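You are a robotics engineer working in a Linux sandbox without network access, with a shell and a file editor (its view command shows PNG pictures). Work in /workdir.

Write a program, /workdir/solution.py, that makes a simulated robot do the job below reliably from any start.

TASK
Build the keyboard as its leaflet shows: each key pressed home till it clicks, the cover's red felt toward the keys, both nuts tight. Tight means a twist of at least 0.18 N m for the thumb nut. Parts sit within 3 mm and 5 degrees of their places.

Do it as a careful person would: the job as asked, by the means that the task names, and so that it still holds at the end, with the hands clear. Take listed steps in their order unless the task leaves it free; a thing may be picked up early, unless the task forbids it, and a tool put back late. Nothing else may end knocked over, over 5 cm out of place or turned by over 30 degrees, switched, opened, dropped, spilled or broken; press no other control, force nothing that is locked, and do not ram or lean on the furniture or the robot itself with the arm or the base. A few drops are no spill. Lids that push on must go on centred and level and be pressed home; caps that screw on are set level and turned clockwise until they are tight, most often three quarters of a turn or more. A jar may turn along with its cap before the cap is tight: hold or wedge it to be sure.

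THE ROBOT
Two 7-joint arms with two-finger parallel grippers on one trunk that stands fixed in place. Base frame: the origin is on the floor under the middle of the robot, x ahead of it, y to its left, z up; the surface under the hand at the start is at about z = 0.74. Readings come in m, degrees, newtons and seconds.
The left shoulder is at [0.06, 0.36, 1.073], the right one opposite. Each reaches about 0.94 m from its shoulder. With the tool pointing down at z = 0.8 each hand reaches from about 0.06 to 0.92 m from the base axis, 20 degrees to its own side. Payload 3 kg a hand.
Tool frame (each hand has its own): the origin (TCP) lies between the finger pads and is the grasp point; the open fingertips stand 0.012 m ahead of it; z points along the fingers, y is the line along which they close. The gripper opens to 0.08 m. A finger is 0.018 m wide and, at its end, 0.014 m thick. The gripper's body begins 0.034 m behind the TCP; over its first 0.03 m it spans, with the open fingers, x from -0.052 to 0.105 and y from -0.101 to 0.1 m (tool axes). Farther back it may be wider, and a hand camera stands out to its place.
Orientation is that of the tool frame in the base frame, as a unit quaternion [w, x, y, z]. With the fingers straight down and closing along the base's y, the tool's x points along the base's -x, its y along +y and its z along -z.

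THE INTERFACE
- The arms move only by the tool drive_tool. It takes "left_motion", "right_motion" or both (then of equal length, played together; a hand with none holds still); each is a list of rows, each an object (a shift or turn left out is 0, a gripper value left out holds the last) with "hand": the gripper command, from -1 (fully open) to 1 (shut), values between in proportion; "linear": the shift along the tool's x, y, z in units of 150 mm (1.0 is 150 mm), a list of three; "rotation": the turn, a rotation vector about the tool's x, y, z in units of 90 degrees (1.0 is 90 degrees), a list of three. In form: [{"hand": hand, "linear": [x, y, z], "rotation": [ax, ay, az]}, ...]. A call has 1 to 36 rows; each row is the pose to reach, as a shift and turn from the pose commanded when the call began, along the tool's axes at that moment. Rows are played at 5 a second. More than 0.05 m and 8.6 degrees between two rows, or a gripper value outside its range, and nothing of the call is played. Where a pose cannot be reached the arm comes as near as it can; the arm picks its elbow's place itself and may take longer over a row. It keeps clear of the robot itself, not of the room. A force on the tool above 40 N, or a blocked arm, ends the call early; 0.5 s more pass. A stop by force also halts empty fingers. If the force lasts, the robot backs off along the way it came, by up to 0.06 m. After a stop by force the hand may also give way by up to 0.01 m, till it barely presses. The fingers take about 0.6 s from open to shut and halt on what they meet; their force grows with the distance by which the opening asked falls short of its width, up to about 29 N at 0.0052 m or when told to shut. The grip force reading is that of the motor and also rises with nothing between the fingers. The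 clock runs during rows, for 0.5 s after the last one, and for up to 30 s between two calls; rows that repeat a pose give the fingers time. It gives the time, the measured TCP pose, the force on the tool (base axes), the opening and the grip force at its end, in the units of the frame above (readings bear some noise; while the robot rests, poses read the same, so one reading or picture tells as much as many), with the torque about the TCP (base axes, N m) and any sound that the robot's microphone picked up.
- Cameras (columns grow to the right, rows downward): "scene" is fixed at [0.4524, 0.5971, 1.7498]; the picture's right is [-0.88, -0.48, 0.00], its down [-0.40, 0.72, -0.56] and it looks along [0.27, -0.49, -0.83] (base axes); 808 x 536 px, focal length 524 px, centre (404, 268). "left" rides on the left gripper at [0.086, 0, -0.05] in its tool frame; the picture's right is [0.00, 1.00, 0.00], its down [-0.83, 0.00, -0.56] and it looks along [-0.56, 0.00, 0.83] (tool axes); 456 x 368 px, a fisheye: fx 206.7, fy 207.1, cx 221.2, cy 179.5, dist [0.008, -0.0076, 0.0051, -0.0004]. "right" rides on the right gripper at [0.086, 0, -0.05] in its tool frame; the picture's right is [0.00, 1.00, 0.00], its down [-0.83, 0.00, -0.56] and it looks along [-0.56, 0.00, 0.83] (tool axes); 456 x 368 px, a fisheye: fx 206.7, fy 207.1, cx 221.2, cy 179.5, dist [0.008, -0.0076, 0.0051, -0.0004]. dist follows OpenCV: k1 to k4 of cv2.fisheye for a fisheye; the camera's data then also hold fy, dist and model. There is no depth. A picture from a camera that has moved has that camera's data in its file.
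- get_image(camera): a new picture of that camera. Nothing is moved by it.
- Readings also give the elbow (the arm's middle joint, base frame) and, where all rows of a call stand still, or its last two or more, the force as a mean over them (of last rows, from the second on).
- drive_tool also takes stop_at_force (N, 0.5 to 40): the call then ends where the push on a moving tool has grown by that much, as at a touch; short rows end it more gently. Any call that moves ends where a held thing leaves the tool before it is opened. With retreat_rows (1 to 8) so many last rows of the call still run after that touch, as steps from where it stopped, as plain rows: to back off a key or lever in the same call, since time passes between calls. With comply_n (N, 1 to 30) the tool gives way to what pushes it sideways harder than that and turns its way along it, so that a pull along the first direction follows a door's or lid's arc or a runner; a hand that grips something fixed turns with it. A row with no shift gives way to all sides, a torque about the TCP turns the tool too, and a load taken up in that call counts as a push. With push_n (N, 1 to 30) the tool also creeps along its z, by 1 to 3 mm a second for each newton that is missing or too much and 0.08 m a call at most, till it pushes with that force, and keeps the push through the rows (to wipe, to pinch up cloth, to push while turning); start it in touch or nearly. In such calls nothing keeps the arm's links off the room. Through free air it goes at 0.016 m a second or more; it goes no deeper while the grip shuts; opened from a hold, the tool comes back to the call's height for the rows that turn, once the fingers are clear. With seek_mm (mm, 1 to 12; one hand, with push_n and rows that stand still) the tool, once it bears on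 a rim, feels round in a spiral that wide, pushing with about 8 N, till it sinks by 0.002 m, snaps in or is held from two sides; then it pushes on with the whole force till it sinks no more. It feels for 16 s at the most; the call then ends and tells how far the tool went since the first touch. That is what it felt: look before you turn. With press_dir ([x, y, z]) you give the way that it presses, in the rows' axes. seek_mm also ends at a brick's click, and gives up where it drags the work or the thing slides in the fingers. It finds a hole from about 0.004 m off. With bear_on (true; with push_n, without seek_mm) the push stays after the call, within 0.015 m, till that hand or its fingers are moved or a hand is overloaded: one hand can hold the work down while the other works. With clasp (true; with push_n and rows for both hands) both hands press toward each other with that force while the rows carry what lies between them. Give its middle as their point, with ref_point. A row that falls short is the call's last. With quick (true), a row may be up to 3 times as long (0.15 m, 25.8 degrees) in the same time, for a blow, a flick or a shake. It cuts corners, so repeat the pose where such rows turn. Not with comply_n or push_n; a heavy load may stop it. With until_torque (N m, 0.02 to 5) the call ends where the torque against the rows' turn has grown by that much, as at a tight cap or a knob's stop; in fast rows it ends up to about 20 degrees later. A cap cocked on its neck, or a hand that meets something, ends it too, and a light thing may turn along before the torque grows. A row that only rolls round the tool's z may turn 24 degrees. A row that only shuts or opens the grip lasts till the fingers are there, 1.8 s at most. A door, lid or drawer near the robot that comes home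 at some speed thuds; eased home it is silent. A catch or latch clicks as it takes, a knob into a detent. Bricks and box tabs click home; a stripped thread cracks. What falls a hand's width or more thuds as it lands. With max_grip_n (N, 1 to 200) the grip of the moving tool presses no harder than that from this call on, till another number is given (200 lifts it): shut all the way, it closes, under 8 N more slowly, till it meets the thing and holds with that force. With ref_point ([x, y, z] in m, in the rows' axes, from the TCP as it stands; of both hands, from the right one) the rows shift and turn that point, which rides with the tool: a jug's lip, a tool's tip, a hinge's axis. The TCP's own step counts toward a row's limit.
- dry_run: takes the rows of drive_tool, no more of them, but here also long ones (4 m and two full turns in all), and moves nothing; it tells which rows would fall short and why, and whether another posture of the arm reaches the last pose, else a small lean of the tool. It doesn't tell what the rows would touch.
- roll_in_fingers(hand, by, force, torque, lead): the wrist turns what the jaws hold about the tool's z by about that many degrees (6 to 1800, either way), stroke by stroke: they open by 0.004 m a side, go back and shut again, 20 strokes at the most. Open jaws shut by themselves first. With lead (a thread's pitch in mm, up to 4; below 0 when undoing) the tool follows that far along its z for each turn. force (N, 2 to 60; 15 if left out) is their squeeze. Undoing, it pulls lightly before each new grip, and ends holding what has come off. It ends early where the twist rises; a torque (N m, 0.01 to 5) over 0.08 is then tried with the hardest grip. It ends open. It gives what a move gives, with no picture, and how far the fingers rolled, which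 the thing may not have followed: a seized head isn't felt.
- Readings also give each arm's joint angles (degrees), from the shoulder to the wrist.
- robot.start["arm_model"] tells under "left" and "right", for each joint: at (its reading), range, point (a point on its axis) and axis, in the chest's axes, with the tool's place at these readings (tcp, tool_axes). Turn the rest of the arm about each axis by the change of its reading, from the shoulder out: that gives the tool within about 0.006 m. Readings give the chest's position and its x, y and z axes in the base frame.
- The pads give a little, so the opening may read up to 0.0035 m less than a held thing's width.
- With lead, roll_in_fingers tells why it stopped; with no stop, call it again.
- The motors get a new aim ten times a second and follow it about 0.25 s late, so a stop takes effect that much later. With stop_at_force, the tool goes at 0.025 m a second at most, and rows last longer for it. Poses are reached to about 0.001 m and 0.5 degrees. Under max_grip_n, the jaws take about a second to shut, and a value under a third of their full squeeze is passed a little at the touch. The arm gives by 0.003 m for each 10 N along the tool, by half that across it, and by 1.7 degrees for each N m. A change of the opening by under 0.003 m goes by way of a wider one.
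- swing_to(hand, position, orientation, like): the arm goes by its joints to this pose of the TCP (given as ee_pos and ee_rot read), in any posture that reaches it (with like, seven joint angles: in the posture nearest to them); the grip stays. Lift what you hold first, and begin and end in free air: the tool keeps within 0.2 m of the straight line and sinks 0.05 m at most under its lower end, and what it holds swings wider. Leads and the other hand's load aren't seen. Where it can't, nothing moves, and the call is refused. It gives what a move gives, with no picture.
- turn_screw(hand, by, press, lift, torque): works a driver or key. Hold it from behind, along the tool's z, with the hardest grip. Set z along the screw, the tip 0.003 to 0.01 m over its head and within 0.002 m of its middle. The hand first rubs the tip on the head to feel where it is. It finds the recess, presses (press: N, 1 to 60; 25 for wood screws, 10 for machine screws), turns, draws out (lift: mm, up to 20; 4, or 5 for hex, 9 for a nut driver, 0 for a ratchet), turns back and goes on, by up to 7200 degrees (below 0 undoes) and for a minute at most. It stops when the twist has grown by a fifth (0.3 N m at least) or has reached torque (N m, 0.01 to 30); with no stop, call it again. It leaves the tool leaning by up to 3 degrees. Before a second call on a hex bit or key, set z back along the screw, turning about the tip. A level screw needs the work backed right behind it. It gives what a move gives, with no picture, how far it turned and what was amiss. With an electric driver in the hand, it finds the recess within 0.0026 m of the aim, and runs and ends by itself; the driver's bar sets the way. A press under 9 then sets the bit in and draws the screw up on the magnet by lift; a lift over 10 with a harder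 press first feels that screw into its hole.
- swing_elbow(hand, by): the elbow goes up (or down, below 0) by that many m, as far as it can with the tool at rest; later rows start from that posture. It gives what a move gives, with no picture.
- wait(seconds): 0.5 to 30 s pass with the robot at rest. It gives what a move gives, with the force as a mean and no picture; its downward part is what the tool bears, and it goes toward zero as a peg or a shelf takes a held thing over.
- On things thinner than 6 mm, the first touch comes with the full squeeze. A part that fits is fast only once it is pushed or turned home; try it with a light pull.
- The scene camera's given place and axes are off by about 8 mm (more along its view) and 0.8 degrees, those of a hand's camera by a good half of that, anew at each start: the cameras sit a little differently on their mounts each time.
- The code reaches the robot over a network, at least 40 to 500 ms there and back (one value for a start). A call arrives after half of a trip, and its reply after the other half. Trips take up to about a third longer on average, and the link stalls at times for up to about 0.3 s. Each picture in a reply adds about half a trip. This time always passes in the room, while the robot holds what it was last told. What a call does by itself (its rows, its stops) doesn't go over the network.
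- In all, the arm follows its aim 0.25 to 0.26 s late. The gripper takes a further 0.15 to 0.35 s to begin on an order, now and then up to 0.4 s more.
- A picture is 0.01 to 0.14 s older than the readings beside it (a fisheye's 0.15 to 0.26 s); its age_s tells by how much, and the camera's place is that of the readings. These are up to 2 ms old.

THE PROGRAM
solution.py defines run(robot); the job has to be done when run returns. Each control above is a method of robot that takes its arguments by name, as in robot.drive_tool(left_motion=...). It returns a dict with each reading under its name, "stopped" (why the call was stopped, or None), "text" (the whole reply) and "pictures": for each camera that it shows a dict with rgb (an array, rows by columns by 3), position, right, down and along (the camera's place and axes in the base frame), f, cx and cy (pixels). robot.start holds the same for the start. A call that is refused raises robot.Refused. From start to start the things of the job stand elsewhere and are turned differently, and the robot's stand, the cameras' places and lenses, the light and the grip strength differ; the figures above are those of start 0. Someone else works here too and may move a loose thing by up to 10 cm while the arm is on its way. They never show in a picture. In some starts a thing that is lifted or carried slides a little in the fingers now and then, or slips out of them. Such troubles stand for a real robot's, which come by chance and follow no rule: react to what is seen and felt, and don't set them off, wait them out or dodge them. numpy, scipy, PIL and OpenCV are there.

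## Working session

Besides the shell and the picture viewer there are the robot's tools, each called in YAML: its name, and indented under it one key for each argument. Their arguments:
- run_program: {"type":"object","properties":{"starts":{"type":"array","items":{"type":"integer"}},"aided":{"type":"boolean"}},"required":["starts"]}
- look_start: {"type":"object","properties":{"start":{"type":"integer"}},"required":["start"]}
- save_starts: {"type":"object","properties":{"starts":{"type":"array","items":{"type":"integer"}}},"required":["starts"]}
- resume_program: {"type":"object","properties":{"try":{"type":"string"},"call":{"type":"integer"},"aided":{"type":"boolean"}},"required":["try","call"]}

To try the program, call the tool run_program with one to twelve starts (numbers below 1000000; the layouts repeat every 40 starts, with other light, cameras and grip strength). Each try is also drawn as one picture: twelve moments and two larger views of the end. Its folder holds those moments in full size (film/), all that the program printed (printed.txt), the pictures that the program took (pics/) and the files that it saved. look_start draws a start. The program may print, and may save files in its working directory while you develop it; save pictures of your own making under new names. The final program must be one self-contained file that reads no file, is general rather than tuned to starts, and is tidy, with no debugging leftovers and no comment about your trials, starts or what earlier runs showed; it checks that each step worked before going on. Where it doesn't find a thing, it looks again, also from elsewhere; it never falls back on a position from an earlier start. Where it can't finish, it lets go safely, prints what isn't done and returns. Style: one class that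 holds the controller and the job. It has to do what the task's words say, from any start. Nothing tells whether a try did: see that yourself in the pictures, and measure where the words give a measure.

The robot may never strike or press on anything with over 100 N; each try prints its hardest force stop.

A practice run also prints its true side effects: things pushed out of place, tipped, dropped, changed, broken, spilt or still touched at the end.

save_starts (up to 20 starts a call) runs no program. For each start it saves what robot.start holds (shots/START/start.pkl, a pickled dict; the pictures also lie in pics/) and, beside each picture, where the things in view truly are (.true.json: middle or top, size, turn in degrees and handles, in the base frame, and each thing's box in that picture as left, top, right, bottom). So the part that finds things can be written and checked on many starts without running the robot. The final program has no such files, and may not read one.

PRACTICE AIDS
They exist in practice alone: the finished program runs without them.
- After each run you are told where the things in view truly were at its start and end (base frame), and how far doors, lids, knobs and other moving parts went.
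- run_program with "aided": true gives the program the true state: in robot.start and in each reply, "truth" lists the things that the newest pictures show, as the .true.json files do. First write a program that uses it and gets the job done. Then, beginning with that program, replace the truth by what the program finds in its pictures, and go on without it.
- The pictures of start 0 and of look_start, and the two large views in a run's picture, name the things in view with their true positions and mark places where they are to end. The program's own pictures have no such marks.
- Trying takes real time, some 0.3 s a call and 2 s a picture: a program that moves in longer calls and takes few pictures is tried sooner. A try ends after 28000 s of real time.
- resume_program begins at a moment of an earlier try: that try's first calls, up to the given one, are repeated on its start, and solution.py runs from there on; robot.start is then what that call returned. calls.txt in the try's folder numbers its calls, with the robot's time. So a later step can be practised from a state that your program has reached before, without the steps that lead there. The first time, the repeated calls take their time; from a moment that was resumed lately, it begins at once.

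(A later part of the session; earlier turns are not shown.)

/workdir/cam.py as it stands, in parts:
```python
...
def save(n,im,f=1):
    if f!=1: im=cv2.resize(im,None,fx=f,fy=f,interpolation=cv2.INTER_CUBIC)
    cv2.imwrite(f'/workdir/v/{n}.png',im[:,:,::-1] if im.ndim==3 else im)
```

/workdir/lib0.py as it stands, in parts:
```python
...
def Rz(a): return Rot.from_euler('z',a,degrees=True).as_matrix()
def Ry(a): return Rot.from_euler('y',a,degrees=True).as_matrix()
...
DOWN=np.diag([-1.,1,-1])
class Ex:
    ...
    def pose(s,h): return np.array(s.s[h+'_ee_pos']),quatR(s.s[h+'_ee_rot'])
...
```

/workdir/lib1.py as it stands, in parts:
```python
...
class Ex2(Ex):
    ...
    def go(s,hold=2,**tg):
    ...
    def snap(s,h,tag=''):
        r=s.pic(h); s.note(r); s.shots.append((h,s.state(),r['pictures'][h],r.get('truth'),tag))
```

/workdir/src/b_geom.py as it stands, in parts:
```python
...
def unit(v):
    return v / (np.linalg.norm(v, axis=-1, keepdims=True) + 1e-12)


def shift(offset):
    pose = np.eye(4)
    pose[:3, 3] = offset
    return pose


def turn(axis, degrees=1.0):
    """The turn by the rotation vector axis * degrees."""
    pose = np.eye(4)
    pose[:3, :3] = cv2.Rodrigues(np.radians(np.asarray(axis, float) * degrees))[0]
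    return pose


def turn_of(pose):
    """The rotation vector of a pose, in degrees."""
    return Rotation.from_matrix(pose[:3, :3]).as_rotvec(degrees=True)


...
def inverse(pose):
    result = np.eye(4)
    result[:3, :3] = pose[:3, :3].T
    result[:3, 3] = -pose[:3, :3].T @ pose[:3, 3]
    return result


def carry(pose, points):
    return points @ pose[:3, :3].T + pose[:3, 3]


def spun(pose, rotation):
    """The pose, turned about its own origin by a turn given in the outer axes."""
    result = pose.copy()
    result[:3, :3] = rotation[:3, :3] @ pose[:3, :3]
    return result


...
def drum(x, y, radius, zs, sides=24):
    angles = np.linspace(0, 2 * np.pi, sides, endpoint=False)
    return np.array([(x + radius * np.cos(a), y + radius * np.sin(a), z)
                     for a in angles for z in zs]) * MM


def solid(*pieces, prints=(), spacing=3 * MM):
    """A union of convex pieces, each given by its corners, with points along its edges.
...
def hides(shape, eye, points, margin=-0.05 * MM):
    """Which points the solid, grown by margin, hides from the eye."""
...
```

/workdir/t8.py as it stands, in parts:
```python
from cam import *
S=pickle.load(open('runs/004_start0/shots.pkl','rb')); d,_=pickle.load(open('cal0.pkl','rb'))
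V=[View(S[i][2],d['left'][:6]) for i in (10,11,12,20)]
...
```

View /workdir/v/a.png

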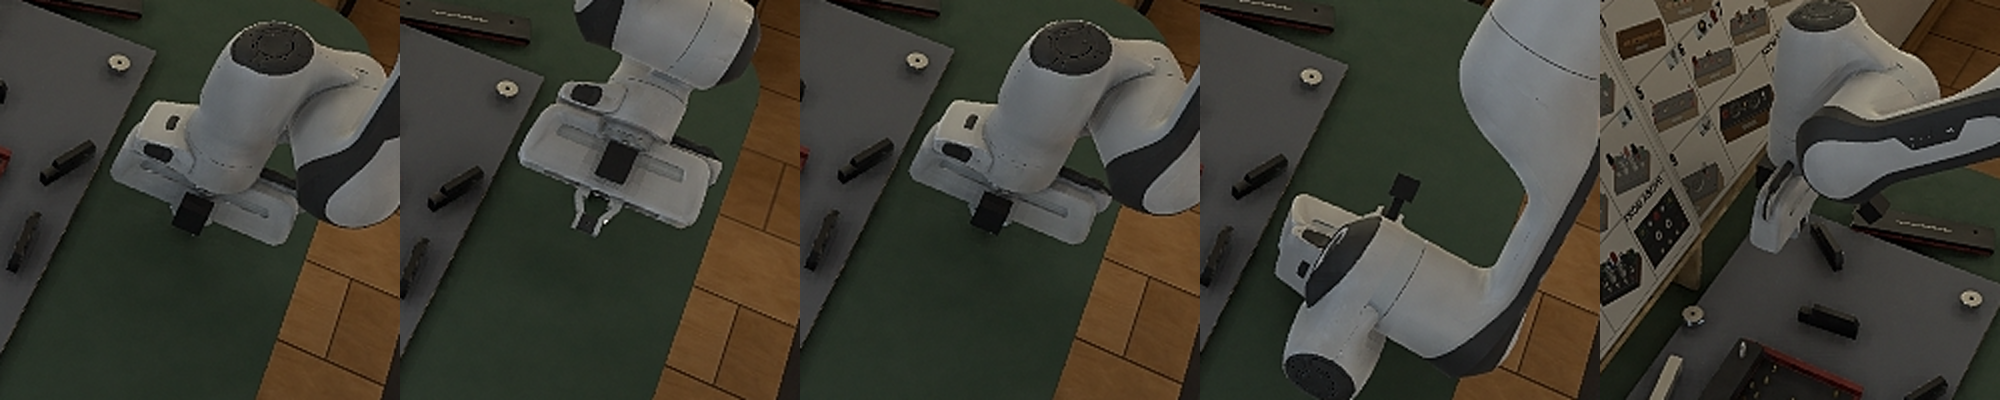

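```bash
cd /workdir && cat > ex5.py <<'E'
def run(robot):
    e=Ex2(robot); log=open('log.txt','w'); h='right'; m='right_motion'
    def call(tag,**kw):
        e.s=robot.drive_tool(**kw); log.write(tag+'\n'+e.s['text']+'\n\n'); log.flush()
        print(tag,e.s[h+'_ee_pos'],e.s[h+'_wrist_force'],e.s[h+'_width'],(e.s['stopped'] or '')[:70],e.s['time_s'],e.s.get('heard'))
    def rows(d,step):
        p,R=e.pose(h); n=int(np.ceil(np.linalg.norm(d)/step)); v=R.T@np.array(d)/.15
        return [{'linear':list(v*(k+1)/n)} for k in range(n)]
    def near(p):
        e.snap(h); t=min(e.shots[-1][3],key=lambda t:np.linalg.norm(np.array(t['centre'][:2])-p[:2])); print('  ',t['centre'],t['yaw'],t['tilt']); return t
    def goto(p,R): e.go(right=(p,R)); e.go(right=(p,R))
    e.go(left=((0.4,0.5,1.05),DOWN)); call('shut',right_motion=[{'hand':1}])
    R=DOWN@Ry(-18); p=np.array([0.845,-0.004,0.770+0.0142+0.005])
    e.go(right=((0.78,0,0.9),R)); e.go(right=(p+[-0.02,0,0.03],R)); goto(p,R); near(p)
    call('touch',**{m:rows([0,0,-0.01],0.001)},stop_at_force=2)
    call('drag',**{m:rows([-0.028,-0.006,0],0.003)},push_n=4,press_dir=list(e.pose(h)[1].T@[0,0,-1]))
    call('up',**{m:rows([-0.0,0,0.04],0.02)}); t=near(np.array([0.845,-0.054]))
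    call('open',**{m:[{'hand':-1}]})
    p=np.array(t['centre'])+Rz(t['yaw']+90)@[-0.04,0,0]; p[2]=0.774; R=Rz(-22)@DOWN@Ry(-10)
    e.go(right=(p+[-0.02,0,0.06],R)); goto(p+[0,0,0.025],R); call('down',**{m:rows([0,0,-0.025],0.003)},stop_at_force=4)
    call('shut',**{m:[{'hand':1}]*3},max_grip_n=30); near(p); e.go(right=(p+[0,0,0.02],R));  e.go(right=(p+[-0.04,0,0.09],R)); near(p)
    e.go(right=((0.45,0,0.88),DOWN@Ry(-10))); goto((0.45,0,0.764),DOWN@Ry(-10)); call('open',**{m:[{'hand':-1}]}); e.go(right=((0.48,0,0.88),DOWN)); near([0.48,0])
    for p,R in [(np.array([0.858,-0.436,0.778]),DOWN@Ry(-22)),(np.array([0.583,-0.075,0.773]),Rz(4)@DOWN)]:
        e.go(right=(p+[-0.05,0,0.1],R)); e.go(right=(p+[-0.005,0,0.035],R)); goto(p+[0,0,0.02],R); call('down',**{m:rows([0,0,-0.02],0.002)},stop_at_force=3)
        call('shut',**{m:[{'hand':1}]*3}); near(p); e.go(right=(p+[0,0,0.02],R)); e.go(right=(p+[-0.05,0,0.1],R)); near(p)
        q=np.array([0.45,p[1]-0.05,p[2]-0.011]); e.go(right=(q+[0,0,0.1],R)); goto(q,R); call('open',**{m:[{'hand':-1}]}); e.go(right=(q+[0.03,0,0.1],R)); near(q)
    pickle.dump(e.shots,open('shots.pkl','wb'))
E
cat lib0.py lib1.py ex5.py | sed "s/^            print('go'.*/            if s.s['stopped']: print('GO',s.s['stopped'][:80])/" > solution.py
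```

```text
(no output)
```

run_program:
  starts: [0]
  aided: true

```text
start 0: the program ran to its end; ended at 82 s after 59 calls; force stops 0; side effects: none; picture: runs/010_start0/film.png
truly, at the start (base frame, m): hinge cover middle [0.688, -0.485, 0.751], turned -163.0 degrees; white piano key middle [0.801, 0.379, 0.756], turned 44.0 degrees; white piano key middle [0.624, 0.381, 0.749], turned 126.0 degrees; white piano key middle [0.645, 0.295, 0.761], turned -87.0 degrees; white piano key middle [0.793, 0.128, 0.761], turned -99.0 degrees; white piano key middle [0.52, 0.212, 0.756], turned 47.0 degrees; white piano key middle [0.8, 0.234, 0.761], turned -72.0 degrees; white piano key middle [0.855, -0.054, 0.761], turned -170.0 degrees; white piano key middle [0.661, 0.164, 0.761], turned 174.0 degrees; black piano key middle [0.785, -0.382, 0.767], turned -130.0 degrees; black piano key middle [0.583, -0.075, 0.767], turned -176.0 degrees; black piano key middle [0.727, -0.261, 0.767], turned -85.0 degrees; black piano key middle [0.581, -0.202, 0.767], turned -27.0 degrees; black piano key middle [0.858, -0.436, 0.767], turned 27.0 degrees; thumb nut middle [0.88, -0.188, 0.758], turned -55.0 degrees; thumb nut middle [0.584, -0.384, 0.758], turned -10.0 degrees
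truly, at the end (base frame, m): hinge cover middle [0.688, -0.485, 0.751], turned -163.0 degrees; white piano key middle [0.801, 0.379, 0.756], turned 44.0 degrees; white piano key middle [0.624, 0.381, 0.749], turned 126.0 degrees; white piano key middle [0.645, 0.295, 0.761], turned -87.0 degrees; white piano key middle [0.793, 0.128, 0.761], turned -99.0 degrees; white piano key middle [0.52, 0.212, 0.756], turned 47.0 degrees; white piano key middle [0.8, 0.234, 0.761], turned -72.0 degrees; white piano key middle [0.855, -0.054, 0.761], turned -170.0 degrees; white piano key middle [0.661, 0.164, 0.761], turned 174.0 degrees; black piano key middle [0.785, -0.382, 0.767], turned -130.0 degrees; black piano key middle [0.451, -0.126, 0.755], turned -176.0 degrees; black piano key middle [0.727, -0.261, 0.767], turned -85.0 degrees; black piano key middle [0.581, -0.202, 0.767], turned -27.0 degrees; black piano key middle [0.446, -0.487, 0.755], turned 90.0 degrees; thumb nut middle [0.88, -0.188, 0.758], turned -55.0 degrees; thumb nut middle [0.584, -0.384, 0.758], turned -10.0 degrees
shut [0.4715, -0.284, 1.0849] [0.1, -0.1, 0.0] 0.0  4.2 None
   [0.855, -0.054, 0.761] -170.0 0
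touch [0.8356, -0.0045, 0.7894] [-0.2, -0.6, 0.0] 0.0  12.9 None
drag [0.812, -0.0105, 0.7783] [11.9, 2.4, 5.9] 0.0  15.6 None
up [0.8072, -0.0099, 0.8104] [0.2, -0.1, 0.3] 0.0  16.6 None
   [0.855, -0.054, 0.761] -170.0 0
open [0.8074, -0.0098, 0.8112] [0.4, 0.5, 0.1] 0.0795  18.4 None
down [0.8195, -0.0151, 0.8034] [0.3, -1.1, -0.2] 0.0795  23.7 None
shut [0.8194, -0.0149, 0.8034] [0.0, -0.4, 0.7] 0.0002  25.8 None
   [0.855, -0.054, 0.761] -170.0 0
   [0.855, -0.054, 0.761] -170.0 0
open [0.45, -0.0, 0.7641] [1.2, 0.2, 0.9] 0.0794  35.4 None
   [0.583, -0.075, 0.767] -176.0 0
down [0.8578, -0.4364, 0.778] [0.0, 0.3, 0.5] 0.0794  46.7 None
shut [0.8578, -0.4364, 0.7782] [0.1, 0.5, 0.1] 0.0118  48.7 None
   [0.853, -0.436, 0.767] 90.0 2
   [0.804, -0.435, 0.867] 90.0 2
open [0.45, -0.487, 0.7673] [-0.6, -0.1, 0.3] 0.0799  58.8 None
   [0.446, -0.487, 0.755] 90.0 0
down [0.5819, -0.0737, 0.7721] [-0.2, 0.6, 1.1] 0.0799  70.1 None
shut [0.5818, -0.0737, 0.772] [-0.2, 0.3, 0.4] 0.0766  71.5 None
   [0.583, -0.074, 0.768] -176.0 1
   [0.533, -0.073, 0.868] -176.0 1
open [0.4501, -0.1251, 0.7617] [0.5, 0.3, 0.5] 0.0802  80.4 None
   [0.451, -0.126, 0.755] -176.0 0
```

```bash
cd /workdir && cat > src/c_kit.py <<'E'
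# ---------------------------------------------------------------- the kit, the bench and the hand

def ring(x, y, z, radius):
    points = drum(x, y, radius, [z], sides=12)
    return np.vstack([points, points[:1]])


def rectangle(xs, ys, z):
    return box(xs, ys, [z])[[0, 1, 3, 2, 0]]


def white_key(left_notch, right_notch):
    tail = (-11 + 6.25 * right_notch, 11 - 6.25 * left_notch)
    middle, width = sum(tail) / 2, tail[1] - tail[0]
    places = [(x, middle, width) for x in (-4, 12, 28, 46)] + [(-34, 0, 22), (-48, 0, 22)]
    return Record(
        family="white", shade="light", size=(120, 22, 18), holes=[(-40, 0, -9), (40, middle, -9)],
        shape=solid(box((-60, -18), (-11, 11), (-9, 9)), box((-19, 60), tail, (-9, 9))),
        holds=[(1, (x, y, 0), (18, w, 18)) for x, y, w in places]
        + [(2, (x, y, 0), (18, w, 18)) for x, y, w in places])


def black_key():
    raised = np.vstack([box((-38.5, 24), (-6, 6), [3]), box((-32, 24), (-5, 5), [15])])
    return Record(
        family="black", shade="dark", size=(77, 12, 30), holes=[],
        shape=solid(box((-38.5, 38.5), (-6, 6), (-15, 3)), raised),
        holds=[(1, (x, 0, 0), (18, 11, 30)) for x in (-4, -18, 12)]
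        + [(2, (x, 0, 0), (18, 12, 30)) for x in (-4, -18, 12)]
        + [(0, (0, 0, -6), (77, 12, 18))])


def cover():
    return Record(
        family="cover", shade="dark", size=(48, 191, 10), holes=[],
        shape=solid(box((-24, 24), (-95.5, 95.5), (-5, 5)),
                    prints=[ring(8, y, 5, 3) for y in STUDS]),
        holds=[(0, (0, y, 0), (48, 18, 10)) for y in (23.5, 0, -25, 50, -50, 75, -75)])


def thumb_nut():
    return Record(
        family="nut", shade="light", size=(26, 26, 13), holes=[],
        shape=solid(drum(0, 0, 13, (-1.5, 6.5)), drum(0, 0, 6.5, (-6.5, -1.4), sides=16),
                    prints=[ring(0, 0, 6.5, 2.7)]),
        holds=[(1, (0, 0, 2.5), (26, 26, 8))])


def pin(x, y):
    return np.vstack([drum(x, y, 2, (-1, 6), sides=8), drum(x, y, 0.7, [9], sides=8)])


def hand_shape(opening):
    """The gripper with its camera and wrist, in the tool frame."""
    pieces = [
        np.vstack([box((-16, 19), (-98, 98), [-35]), box((-26, 26), (-102, 102), [-75]),
                   box((-32, 32), (-102, 102), (-100, -128))]),
        box((-52, -20), (-18, 18), (-85, -45)),
        np.vstack([box([x], (-16, 16), [z])
                   for x, z in ((101, -54), (79, -66), (115, -76), (93, -90))]),
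        drum(0, 0, 55, (-290, -128), sides=8)]
    for side in (-1, 1):
        inner = opening / 2 / MM
        pieces.append(box((-9, 9), side * (inner + np.array([0, 14])), (-7, 12)))
        pieces.append(np.vstack([box((-9, 9), side * (inner + np.array([3, 14])), [-6]),
                                 box((-11, 11), side * (inner + np.array([3, 26])), (-28, -35))]))
    return solid(*pieces, spacing=6 * MM)


STUDS = (70.5, -70.5)
WHITE_ROW = [(82.25 - 23.5 * i, notch) for i, notch in enumerate(
    ["right", "both", "left", "right", "both", "both", "left", "no"])]
BLACK_ROW = (70.5, 47, 0, -23.5, -47)
KINDS = {"right-notch key": white_key(0, 1), "both-notch key": white_key(1, 1),
         "left-notch key": white_key(1, 0), "no-notch key": white_key(0, 0),
         "black key": black_key(), "cover": cover(), "nut": thumb_nut()}

# The leaflet's steps in their order: each a kind of part and its seat in the case.
STEPS = ([(f"{notch}-notch key", shift(np.array([0, y, 9]) * MM)) for y, notch in WHITE_ROW]
         + [("black key", shift(np.array([21.5, y, 15]) * MM)) for y in BLACK_ROW]
         + [("cover", shift(np.array([70, 0, 23]) * MM))]
         + [("nut", shift(np.array([78, y, 34.5]) * MM)) for y in STUDS])

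PIN_PLACES = np.array(
    [(x, y + dy) for y, notch in WHITE_ROW for x, dy, _ in KINDS[f"{notch}-notch key"].holes]
    + [(x, y) for y in BLACK_ROW for x in (-0.5, 51.5)])
CASE_PIECES = [box((-66, 94), (-106, 149.5), (-14, 0)), box((-66, 94), (95.5, 149.5), (-14, 8)),
               box((-66, 94), (-106, -95.5), (-14, 8)), box((62, 94), (-95.5, 95.5), (-14, 18)),
               *[drum(78, y, 2.5, (17, 40), sides=8) for y in STUDS]]
CASE = solid(*CASE_PIECES, *[pin(x, y) for x, y in PIN_PLACES],
             prints=[rectangle((41.2, 55.2), ys, 8.2) for ys in ((103.7, 120.9), (125.5, 142.6))]
             + [rectangle((-60.8, 91.2), (98, 147), 8.1),
                box([-60], (-95.5, 95.5), [0.1])])
E
cat > src/d_view.py <<'E'
# ---------------------------------------------------------------- pictures and model fitting

def camera_pose(picture):
    """A camera's pose as the robot gives it."""
    left, _, right = np.linalg.svd(np.array([picture[k] for k in ("right", "down", "along")]).T)
    pose = shift(picture["position"])
    pose[:3, :3] = left @ right
    return pose


def make_view(picture, mount, tool, opening):
    """A hand camera's picture, with the mask of the pixels that the hand itself leaves free."""
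    view = Record(rgb=cv2.GaussianBlur(picture["rgb"].astype(np.float32), (0, 0), 0.6),
                  focal=np.array([picture["f"], picture["fy"]]), dist=np.array(picture["dist"]),
                  centre=np.array([picture["cx"], picture["cy"]]), tool=tool,
                  given=camera_pose(picture), pose=camera_pose(picture) @ mount)
    rows, columns = view.rgb.shape[:2]
    view.pixels = np.dstack(np.meshgrid(np.arange(0, columns, 2), np.arange(0, rows, 2)))
    ends = carry(inverse(tool), view.pose[:3, 3] + rays(view, view.pixels.reshape(-1, 2)))
    eye = (inverse(tool) @ view.pose)[:3, 3]
    free = ~hides(hand_shape(opening), eye, ends, 1.5 * MM).reshape(view.pixels.shape[:2])
    free &= np.linalg.norm(view.pixels - view.centre, axis=2) < 0.48 * columns
    view.free = ndimage.binary_erosion(free).astype(np.float32)
    return view


def stretch(view, theta):
    return 1 + sum(k * theta ** (2 * i + 2) for i, k in enumerate(view.dist))


def project(view, points):
    local = (points - view.pose[:3, 3]) @ view.pose[:3, :3]
    radius = np.hypot(local[..., 0], local[..., 1]) + 1e-12
    theta = np.minimum(np.arctan2(radius, local[..., 2]), 1.6)
    return local[..., :2] * (theta * stretch(view, theta) / radius)[..., None] * view.focal + view.centre


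def rays(view, pixels):
    flat = (pixels - view.centre) / view.focal
    radius = np.linalg.norm(flat, axis=-1, keepdims=True) + 1e-12
    theta = radius / stretch(view, radius / stretch(view, radius))
    return np.concatenate([flat * np.sin(theta) / radius, np.cos(theta)], -1) @ view.pose[:3, :3].T


def sample(image, pixels):
    """An image's values at pixels given as rows x columns x 2; zero outside it."""
    return cv2.remap(image, pixels.astype(np.float32), None, cv2.INTER_LINEAR)


def sample_half(image, pixels):
    """The same for a map of half the picture's size, at pixels in an array of any shape."""
    flat = pixels.reshape(len(pixels), -1, 2) / 2
    return sample(image, flat).reshape(pixels.shape[:-1]) if pixels.size else np.zeros(0)


def visible_edges(view, shape, pose, blockers=(), rim_only=False):
    """The points on a solid's edges that a view shows, with their ways across the edge."""
    eye = carry(inverse(pose), view.pose[:3, 3])
    facing = np.einsum("nfi,ni->nf", shape.faces, shape.points - eye) < 0
    rim = facing[:, 0] != facing[:, 1]
    chosen = np.flatnonzero(rim if rim_only else rim | (facing[:, 0] & shape.sharp))
    chosen = chosen[sample_half(view.free, project(view, carry(pose, shape.points[chosen]))) > 0.9]
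    local = shape.points[chosen]
    across = np.cross(unit(local - eye), shape.along[chosen])
    seen_length = shape.length[chosen] * np.linalg.norm(across, axis=1)
    outward = np.sum(across * shape.faces[chosen].sum(axis=1), axis=1) >= 0
    across = unit(across) * np.where(outward, 1, -1)[:, None]
    keep = ~hides(shape, eye, local)
    if rim_only:
        keep &= ~hides(shape, eye, eye + 2 * (local + 0.5 * MM * across - eye))
    points = carry(pose, local)
    for other, where in blockers:
        back = inverse(where)
        keep &= ~hides(other, carry(back, view.pose[:3, 3]), carry(back, points), 0.8 * MM)
    pixel = np.linalg.norm(local - eye, axis=1) / view.focal[0]
    return Record(points=points[keep], across=across[keep] @ pose[:3, :3].T, pixel=pixel[keep],
                  along=shape.along[chosen][keep] @ pose[:3, :3].T,
                  weight=np.minimum(seen_length / pixel, 4)[keep])


def lines_across(view, edges, offsets, aside=0.0):
    """Pixels on short lines across the edges; offsets and aside are in pixels."""
    middle = edges.points + aside * edges.pixel[:, None] * edges.along
    start = project(view, middle)
    step = project(view, middle + edges.pixel[:, None] * edges.across) - start
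    return start[:, None] + offsets[:, None] * step[:, None]


def contrast(view, edges, reach):
    """How strong an edge (0 to 1) the picture has at offsets of up to reach pixels."""
    offsets = np.arange(-reach - 0.75, reach + 0.76, 0.25)
    colours = sum(sample(view.rgb, lines_across(view, edges, offsets, aside))
                  for aside in (-1.2, 0, 1.2)) / 3
    slope = np.linalg.norm(colours[:, 6:] - colours[:, :-6], axis=2)
    level = colours.mean(axis=(1, 2))[:, None]
    return offsets[3:-3], slope / (slope + 4 + 0.08 * level)


def boundary(shade):
    """A measure like contrast, for where the evidence of a part of this shade ends."""
    def measure(view, edges, reach):
        offsets = np.arange(-reach - 4, reach + 4.1)
        sums = np.cumsum(sample_half(view.evidence[shade], lines_across(view, edges, offsets)), axis=1)
        step = (2 * sums[:, 4:-4] - sums[:, :-8] - sums[:, 8:]) / 8
        return offsets[4:-4] + 0.5, np.maximum(step, 0)
    return measure


def moved(pose, step, axes):
    """The pose, shifted and turned about its origin by a step (m, degrees) in the given axes."""
    return shift(axes @ step[:3]) @ spun(pose, turn(axes @ step[3:]))


def fit(views, shape, pose, slack, reaches, blockers=(), measure=contrast, axes=np.eye(3), prior=None):
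    """Moves a solid till its edges lie on those in the pictures.

    slack is how far it may lie from the prior pose, along (mm) and about (degrees) the axes.
    reaches gives for each round how many pixels far an edge is looked for.
    """
    prior = pose if prior is None else prior
    stiffness = np.diag(1 / (np.array(slack) * [MM, MM, MM, 1, 1, 1]) ** 2)
    for reach in reaches:
        rows, misses, weights = [np.zeros((0, 6))], [[]], [[]]
        for view in views:
            edges = visible_edges(view, shape, pose, blockers, rim_only=measure is not contrast)
            if len(edges.points):
                offsets, strength = measure(view, edges, reach)
                peaks = strength * (strength == ndimage.maximum_filter1d(strength, 3))
                peaks[:, [0, -1]] = 0
                best = np.argmax(peaks * np.exp(-0.5 * (offsets / reach) ** 2), axis=1)
                lever = np.radians(np.cross(edges.points - pose[:3, 3], edges.across))
                rows.append(np.hstack([edges.across @ axes, lever @ axes]) / edges.pixel[:, None])
                misses.append(offsets[best])
                weights.append(edges.weight * peaks[np.arange(len(best)), best] ** 2)
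        rows, misses, weights = map(np.concatenate, (rows, misses, weights))
        pull = np.concatenate([(prior[:3, 3] - pose[:3, 3]) @ axes, turn_of(prior @ inverse(pose)) @ axes])
        step = np.zeros(6)
        for spread in reach * np.array([1, 0.5, 0.3, 0.3]):
            weighted = rows.T * (0.15 * weights / (1 + ((rows @ step - misses) / spread) ** 2) ** 2)
            step = np.linalg.solve(weighted @ rows + stiffness, weighted @ misses + stiffness @ pull)
        pose = moved(pose, step, axes)
    return pose


def support(views, shape, pose, blockers=()):
    """The share of a solid's visible edges that the pictures bear out, and their length in pixels."""
    borne, length = 0.0, 1e-6
    for view in views:
        edges = visible_edges(view, shape, pose, blockers)
        if len(edges.points):
            offsets, strength = contrast(view, edges, 2)
            near = strength[:, abs(offsets) <= 0.75].max(axis=1)
            borne += edges.weight @ (near * (near >= 0.97 * strength.max(axis=1)))
            length += edges.weight.sum()
    return borne / length, length
E
cat > build.sh <<'E'
#!/bin/bash
cd /workdir; cat src/[a-z]_*.py > core.py
E
chmod +x build.sh; ./build.sh
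cat > dv.py <<'E'
from core import *
import pickle,json,glob,time,sys
np.set_printoptions(precision=2,suppress=True,linewidth=160)
def tool_of(st,h):
    q=st[h+'_ee_rot']; T=shift(st[h+'_ee_pos']); T[:3,:3]=Rotation.from_quat([*q[1:],q[0]]).as_matrix(); return T
def mount_of(d): return shift(d[:3])@turn(np.degrees(d[3:6]))
def mk(s,mount=None):
    h,st,pic=s[:3]; v=make_view(pic,np.eye(4) if mount is None else mount[h],tool_of(st,h),st[h+'_width']); v.hand=h; v.truth=s[3]; v.tag=s[4]; return v
def load(run):
    S=pickle.load(open(f'/workdir/runs/{run}/shots.pkl','rb')); return S
def save(n,im,f=1):
    im=np.clip(im,0,255).astype(np.uint8)
    if f!=1: im=cv2.resize(im,None,fx=f,fy=f,interpolation=cv2.INTER_CUBIC)
    cv2.imwrite(f'/workdir/v/{n}.png',im[:,:,::-1] if im.ndim==3 else im)
def draw(v,items,f=2,crop=None,gamma=.7,mask=False,text=None):
    im=255*(np.clip(v.rgb,0,255)/255)**gamma
    if mask: im=im*(0.6+0.4*cv2.resize(v.free,im.shape[1::-1]))[...,None]
    im=np.clip(cv2.resize(im,None,fx=f,fy=f,interpolation=cv2.INTER_CUBIC),0,255).astype(np.uint8)
    for k,(shape,pose,*bl) in enumerate(items):
        e=visible_edges(v,shape,pose,*bl)
        for u in project(v,e.points)*f+(f-1)/2: cv2.circle(im,(int(round(u[0])),int(round(u[1]))),1 if f>2 else 0,[(255,0,0),(0,255,255),(255,255,0),(255,0,255)][k%4],-1)
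    if crop is not None:
        c,r=crop; u=(project(v,c)*f).astype(int); r=int(r*f); u=np.clip(u,0,np.array(im.shape[1::-1])); im=cv2.copyMakeBorder(im,r,r,r,r,0)[u[1]:u[1]+2*r,u[0]:u[0]+2*r].copy()
    if text: cv2.putText(im,text,(3,14),0,.45,(255,255,0))
    return im
def grid(ims,n):
    ims=list(ims)
    while len(ims)%n: ims.append(ims[0]*0)
    return np.vstack([np.hstack(ims[i:i+n]) for i in range(0,len(ims),n)])
def pv(T): return np.round(np.r_[T[:3,3]*1000,turn_of(T)],2)
def edge_report(shape,pairs,minlen=3):
    """pairs: (view,pose,blockers); least-squares displacement of each straight model edge"""
    key=lambda p,a:(tuple(np.round(np.abs(a),2)),tuple(np.round((p-a*(p@a))*1000,1)))
    acc={}
    for v,pose,*bl in pairs:
        e=visible_edges(v,shape,pose,*bl)
        if not len(e.points): continue
        off,s=contrast(v,e,2.5); b=s.argmax(1); P=carry(inverse(pose),e.points); A=e.along@pose[:3,:3]; M=e.across@pose[:3,:3]
        for i in range(len(P)):
            if 0<b[i]<len(off)-1: acc.setdefault(key(P[i],A[i]),[]).append((*M[i],off[b[i]]*e.pixel[i],s[i,b[i]]**2/e.pixel[i]**2,e.pixel[i],s[i,b[i]]))
    for k,r in sorted(acc.items()):
        r=np.array(r)
        if len(r)<minlen: continue
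        x=np.zeros(3)
        for _ in range(6):
            w=r[:,4]/(1+((r[:,:3]@x-r[:,3])/r[:,5]/.6)**2); H=(r[:,:3].T*w)@r[:,:3]; x=np.linalg.solve(H+np.eye(3)*w.sum()*.01,(r[:,:3].T*w)@r[:,3])
        print(np.array(k[0]),np.array(k[1]),'->',np.round(x*1000,2),len(r),'%.2f'%r[:,6].mean())
D0,_=pickle.load(open('/workdir/cal0.pkl','rb')); M0={h:mount_of(D0[h]) for h in D0}
E
cat > t9.py <<'E'
from dv import *
S=load('004_start0'); t=time.time(); V=[mk(s,M0) for s in S if s[4]=='base']; print((time.time()-t)/len(V),len(CASE.points))
C0=shift([.7098,-.0713,.766]); P=[]
for v in V:
    t=time.time(); T=fit([v],CASE,C0,(5,5,5,1,1,1),(4,3,2,1.5)); P.append((v,T)); print(v.hand,pv(inverse(C0)@T),support([v],CASE,T),round(time.time()-t,2))
edge_report(CASE,P,40)
save('a',grid([draw(P[i][0],[(CASE,P[i][1])],mask=True) for i in (0,5,9,14)],2))
E
python3 t9.py
```

```text
0.2050108379787869 2426
left [0.3  0.22 0.12 0.03 0.53 0.33] (np.float64(0.6202095409343003), np.float64(3659.522244768808)) 0.2
left [ 0.35  0.12 -0.13  0.07  0.45  0.33] (np.float64(0.6346052596102904), np.float64(3439.327194201621)) 0.18
left [ 0.42  0.12 -0.25  0.05  0.41  0.34] (np.float64(0.6245523222226865), np.float64(3440.481340507052)) 0.2
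left [-0.02  0.41 -0.65  0.08 -0.01  0.28] (np.float64(0.6189229688772925), np.float64(3152.6397302935325)) 0.19
left [ 0.38  0.02 -0.28  0.03  0.53  0.27] (np.float64(0.6285928089880765), np.float64(3179.1605288743835)) 0.19
left [ 0.07 -0.39 -0.65  0.09 -0.17  0.32] (np.float64(0.6178018146740241), np.float64(3075.391333559383)) 0.18
left [-0.59  0.52 -0.23 -0.22  0.1  -0.2 ] (np.float64(0.5348426827306298), np.float64(3754.6505990818055)) 0.21
left [ 0.11  0.15 -0.12  0.13  0.33  0.36] (np.float64(0.619179860876762), np.float64(2958.122873614539)) 0.18
left [ 0.74  0.81 -0.78  0.15 -0.42 -0.41] (np.float64(0.572785491388845), np.float64(2227.252303713482)) 0.14
left [ 0.05 -0.03 -0.09  0.15  0.59  0.32] (np.float64(0.5756825172859492), np.float64(2957.889587565339)) 0.16
right [ 0.64  0.37 -0.41  0.06  0.42  0.3 ] (np.float64(0.5896598960258896), np.float64(3700.2926991791005)) 0.21
right [ 0.28  0.36 -0.6   0.22  0.45  0.28] (np.float64(0.6019675297957384), np.float64(3559.199180176814)) 0.21
right [ 0.6   0.36 -1.05  0.17  0.42  0.33] (np.float64(0.5977217616721616), np.float64(2966.614238030055)) 0.21
right [-0.16  0.76 -0.92 -0.2  -0.16  0.17] (np.float64(0.6121505123101589), np.float64(3406.5761271910014)) 0.19
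right [ 1.03  1.51 -1.13  0.33  0.1   0.26] (np.float64(0.6240050810698625), np.float64(3086.293738346221)) 0.2
right [ 0.78  1.88 -1.19  0.06 -0.59  0.17] (np.float64(0.5605315799158792), np.float64(3107.3408172807535)) 0.18
right [-0.88  0.43 -0.    0.11  0.36  0.14] (np.float64(0.4935529175824961), np.float64(3825.8901119374896)) 0.22
right [ 0.37  0.39 -0.28  0.36  0.25  0.3 ] (np.float64(0.5982941496701909), np.float64(2852.2385735149146)) 0.19
[0. 0. 1.] [ -66. -106.   -0.] -> [ 0.53  0.47 -0.  ] 56 0.76
[0. 0. 1.] [-66.  149.5  -0. ] -> [0.84 0.16 0.  ] 48 0.73
[0. 0. 1.] [ 62.  -95.5   0. ] -> [-0.46  0.02 -0.  ] 42 0.82
[0. 0. 1.] [62.  95.5  0. ] -> [ 0.1 -0.4  0. ] 43 0.77
[0. 0. 1.] [ 75.5 -70.5   0. ] -> [ 0.15 -1.69  0.  ] 112 0.84
[0. 0. 1.] [75.5 70.5  0. ] -> [ 0.74  1.83 -0.  ] 102 0.86
[0. 0. 1.] [ 76.2 -72.3   0. ] -> [-0.36 -0.14  0.  ] 100 0.85
[0. 0. 1.] [ 76.2 -68.7   0. ] -> [ 1.07  1.75 -0.  ] 65 0.84
[0. 0. 1.] [76.2 68.7  0. ] -> [-1.1  -0.36  0.  ] 56 0.85
[0. 0. 1.] [76.2 72.3  0. ] -> [ 0.28  0.22 -0.  ] 88 0.87
[0. 0. 1.] [ 78. -73.   0.] -> [ 0.3 -0.2  0. ] 43 0.86
[0. 0. 1.] [ 78. -68.   0.] -> [ 1.01  0.36 -0.  ] 111 0.86
[0. 0. 1.] [78. 68.  0.] -> [ 0.55 -0.82  0.  ] 88 0.86
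[0. 0. 1.] [78. 73.  0.] -> [ 0.69  0.12 -0.  ] 48 0.87
[0. 0. 1.] [ 79.8 -68.7   0. ] -> [ 0.28  0.08 -0.  ] 61 0.87
[0. 0. 1.] [79.8 68.7  0. ] -> [ 0.86 -0.35 -0.  ] 54 0.87
[0. 1. 0.] [-66.   0. -14.] -> [ 0.98 -0.   -2.01] 340 0.67
[0. 1. 0.] [-66.   0.  -0.] -> [ 0.12  0.   -0.53] 1018 0.73
[0. 1. 0.] [-66.   0.   8.] -> [0.21 0.   0.37] 265 0.72
[0. 1. 0.] [-60.8   0.    8.1] -> [-0.16  0.    0.56] 204 0.80
[0. 1. 0.] [-60.   -0.    0.1] -> [-0.02  0.    0.01] 1017 0.79
[0. 1. 0.] [41.2  0.   8.2] -> [-0.1   0.    0.14] 194 0.88
[0. 1. 0.] [55.2  0.   8.2] -> [-0.22 -0.    0.15] 181 0.85
[0. 1. 0.] [62.  0. 18.] -> [-0.13  0.   -0.26] 1076 0.78
[0. 1. 0.] [91.2  0.   8.1] -> [-1.12  0.   -0.14] 158 0.77
[0. 1. 0.] [94.  0.  8.] -> [-2.46 -0.    0.27] 138 0.75
[0. 1. 0.] [94. -0. 18.] -> [-0.5  -0.    0.35] 850 0.71
[1. 0. 0.] [   0. -106.  -14.] -> [0.   0.5  0.12] 106 0.65
[1. 0. 0.] [   0. -106.    8.] -> [ 0.   -0.04 -0.6 ] 659 0.69
[1. 0. 0.] [ -0.  -95.5   8. ] -> [ 0.   -0.25  0.36] 615 0.82
[1. 0. 0.] [  0.  -95.5  18. ] -> [-0.   -0.09  0.23] 116 0.75
[1. 0. 0.] [ 0.  95.5  8. ] -> [ 0.   0.  -0.1] 656 0.80
[1. 0. 0.] [ 0.  95.5 18. ] -> [-0.   -0.21 -0.09] 113 0.69
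[1. 0. 0.] [ 0.  98.   8.1] -> [ 0.    0.92 -0.01] 604 0.80
[1. 0. 0.] [  0.  103.7   8.2] -> [-0.   -0.18  0.28] 79 0.88
[1. 0. 0.] [  0.  120.9   8.2] -> [-0.   -0.11  0.2 ] 72 0.87
[1. 0. 0.] [  0.  125.5   8.2] -> [ 0.   -0.18  0.23] 70 0.88
[1. 0. 0.] [  0.  142.6   8.2] -> [ 0.   -0.02  0.17] 78 0.87
[1. 0. 0.] [ -0.  147.    8.1] -> [ 0.   -0.    0.07] 670 0.76
[1. 0. 0.] [ -0.  149.5   8. ] -> [-0.   -0.61 -1.33] 655 0.75
```

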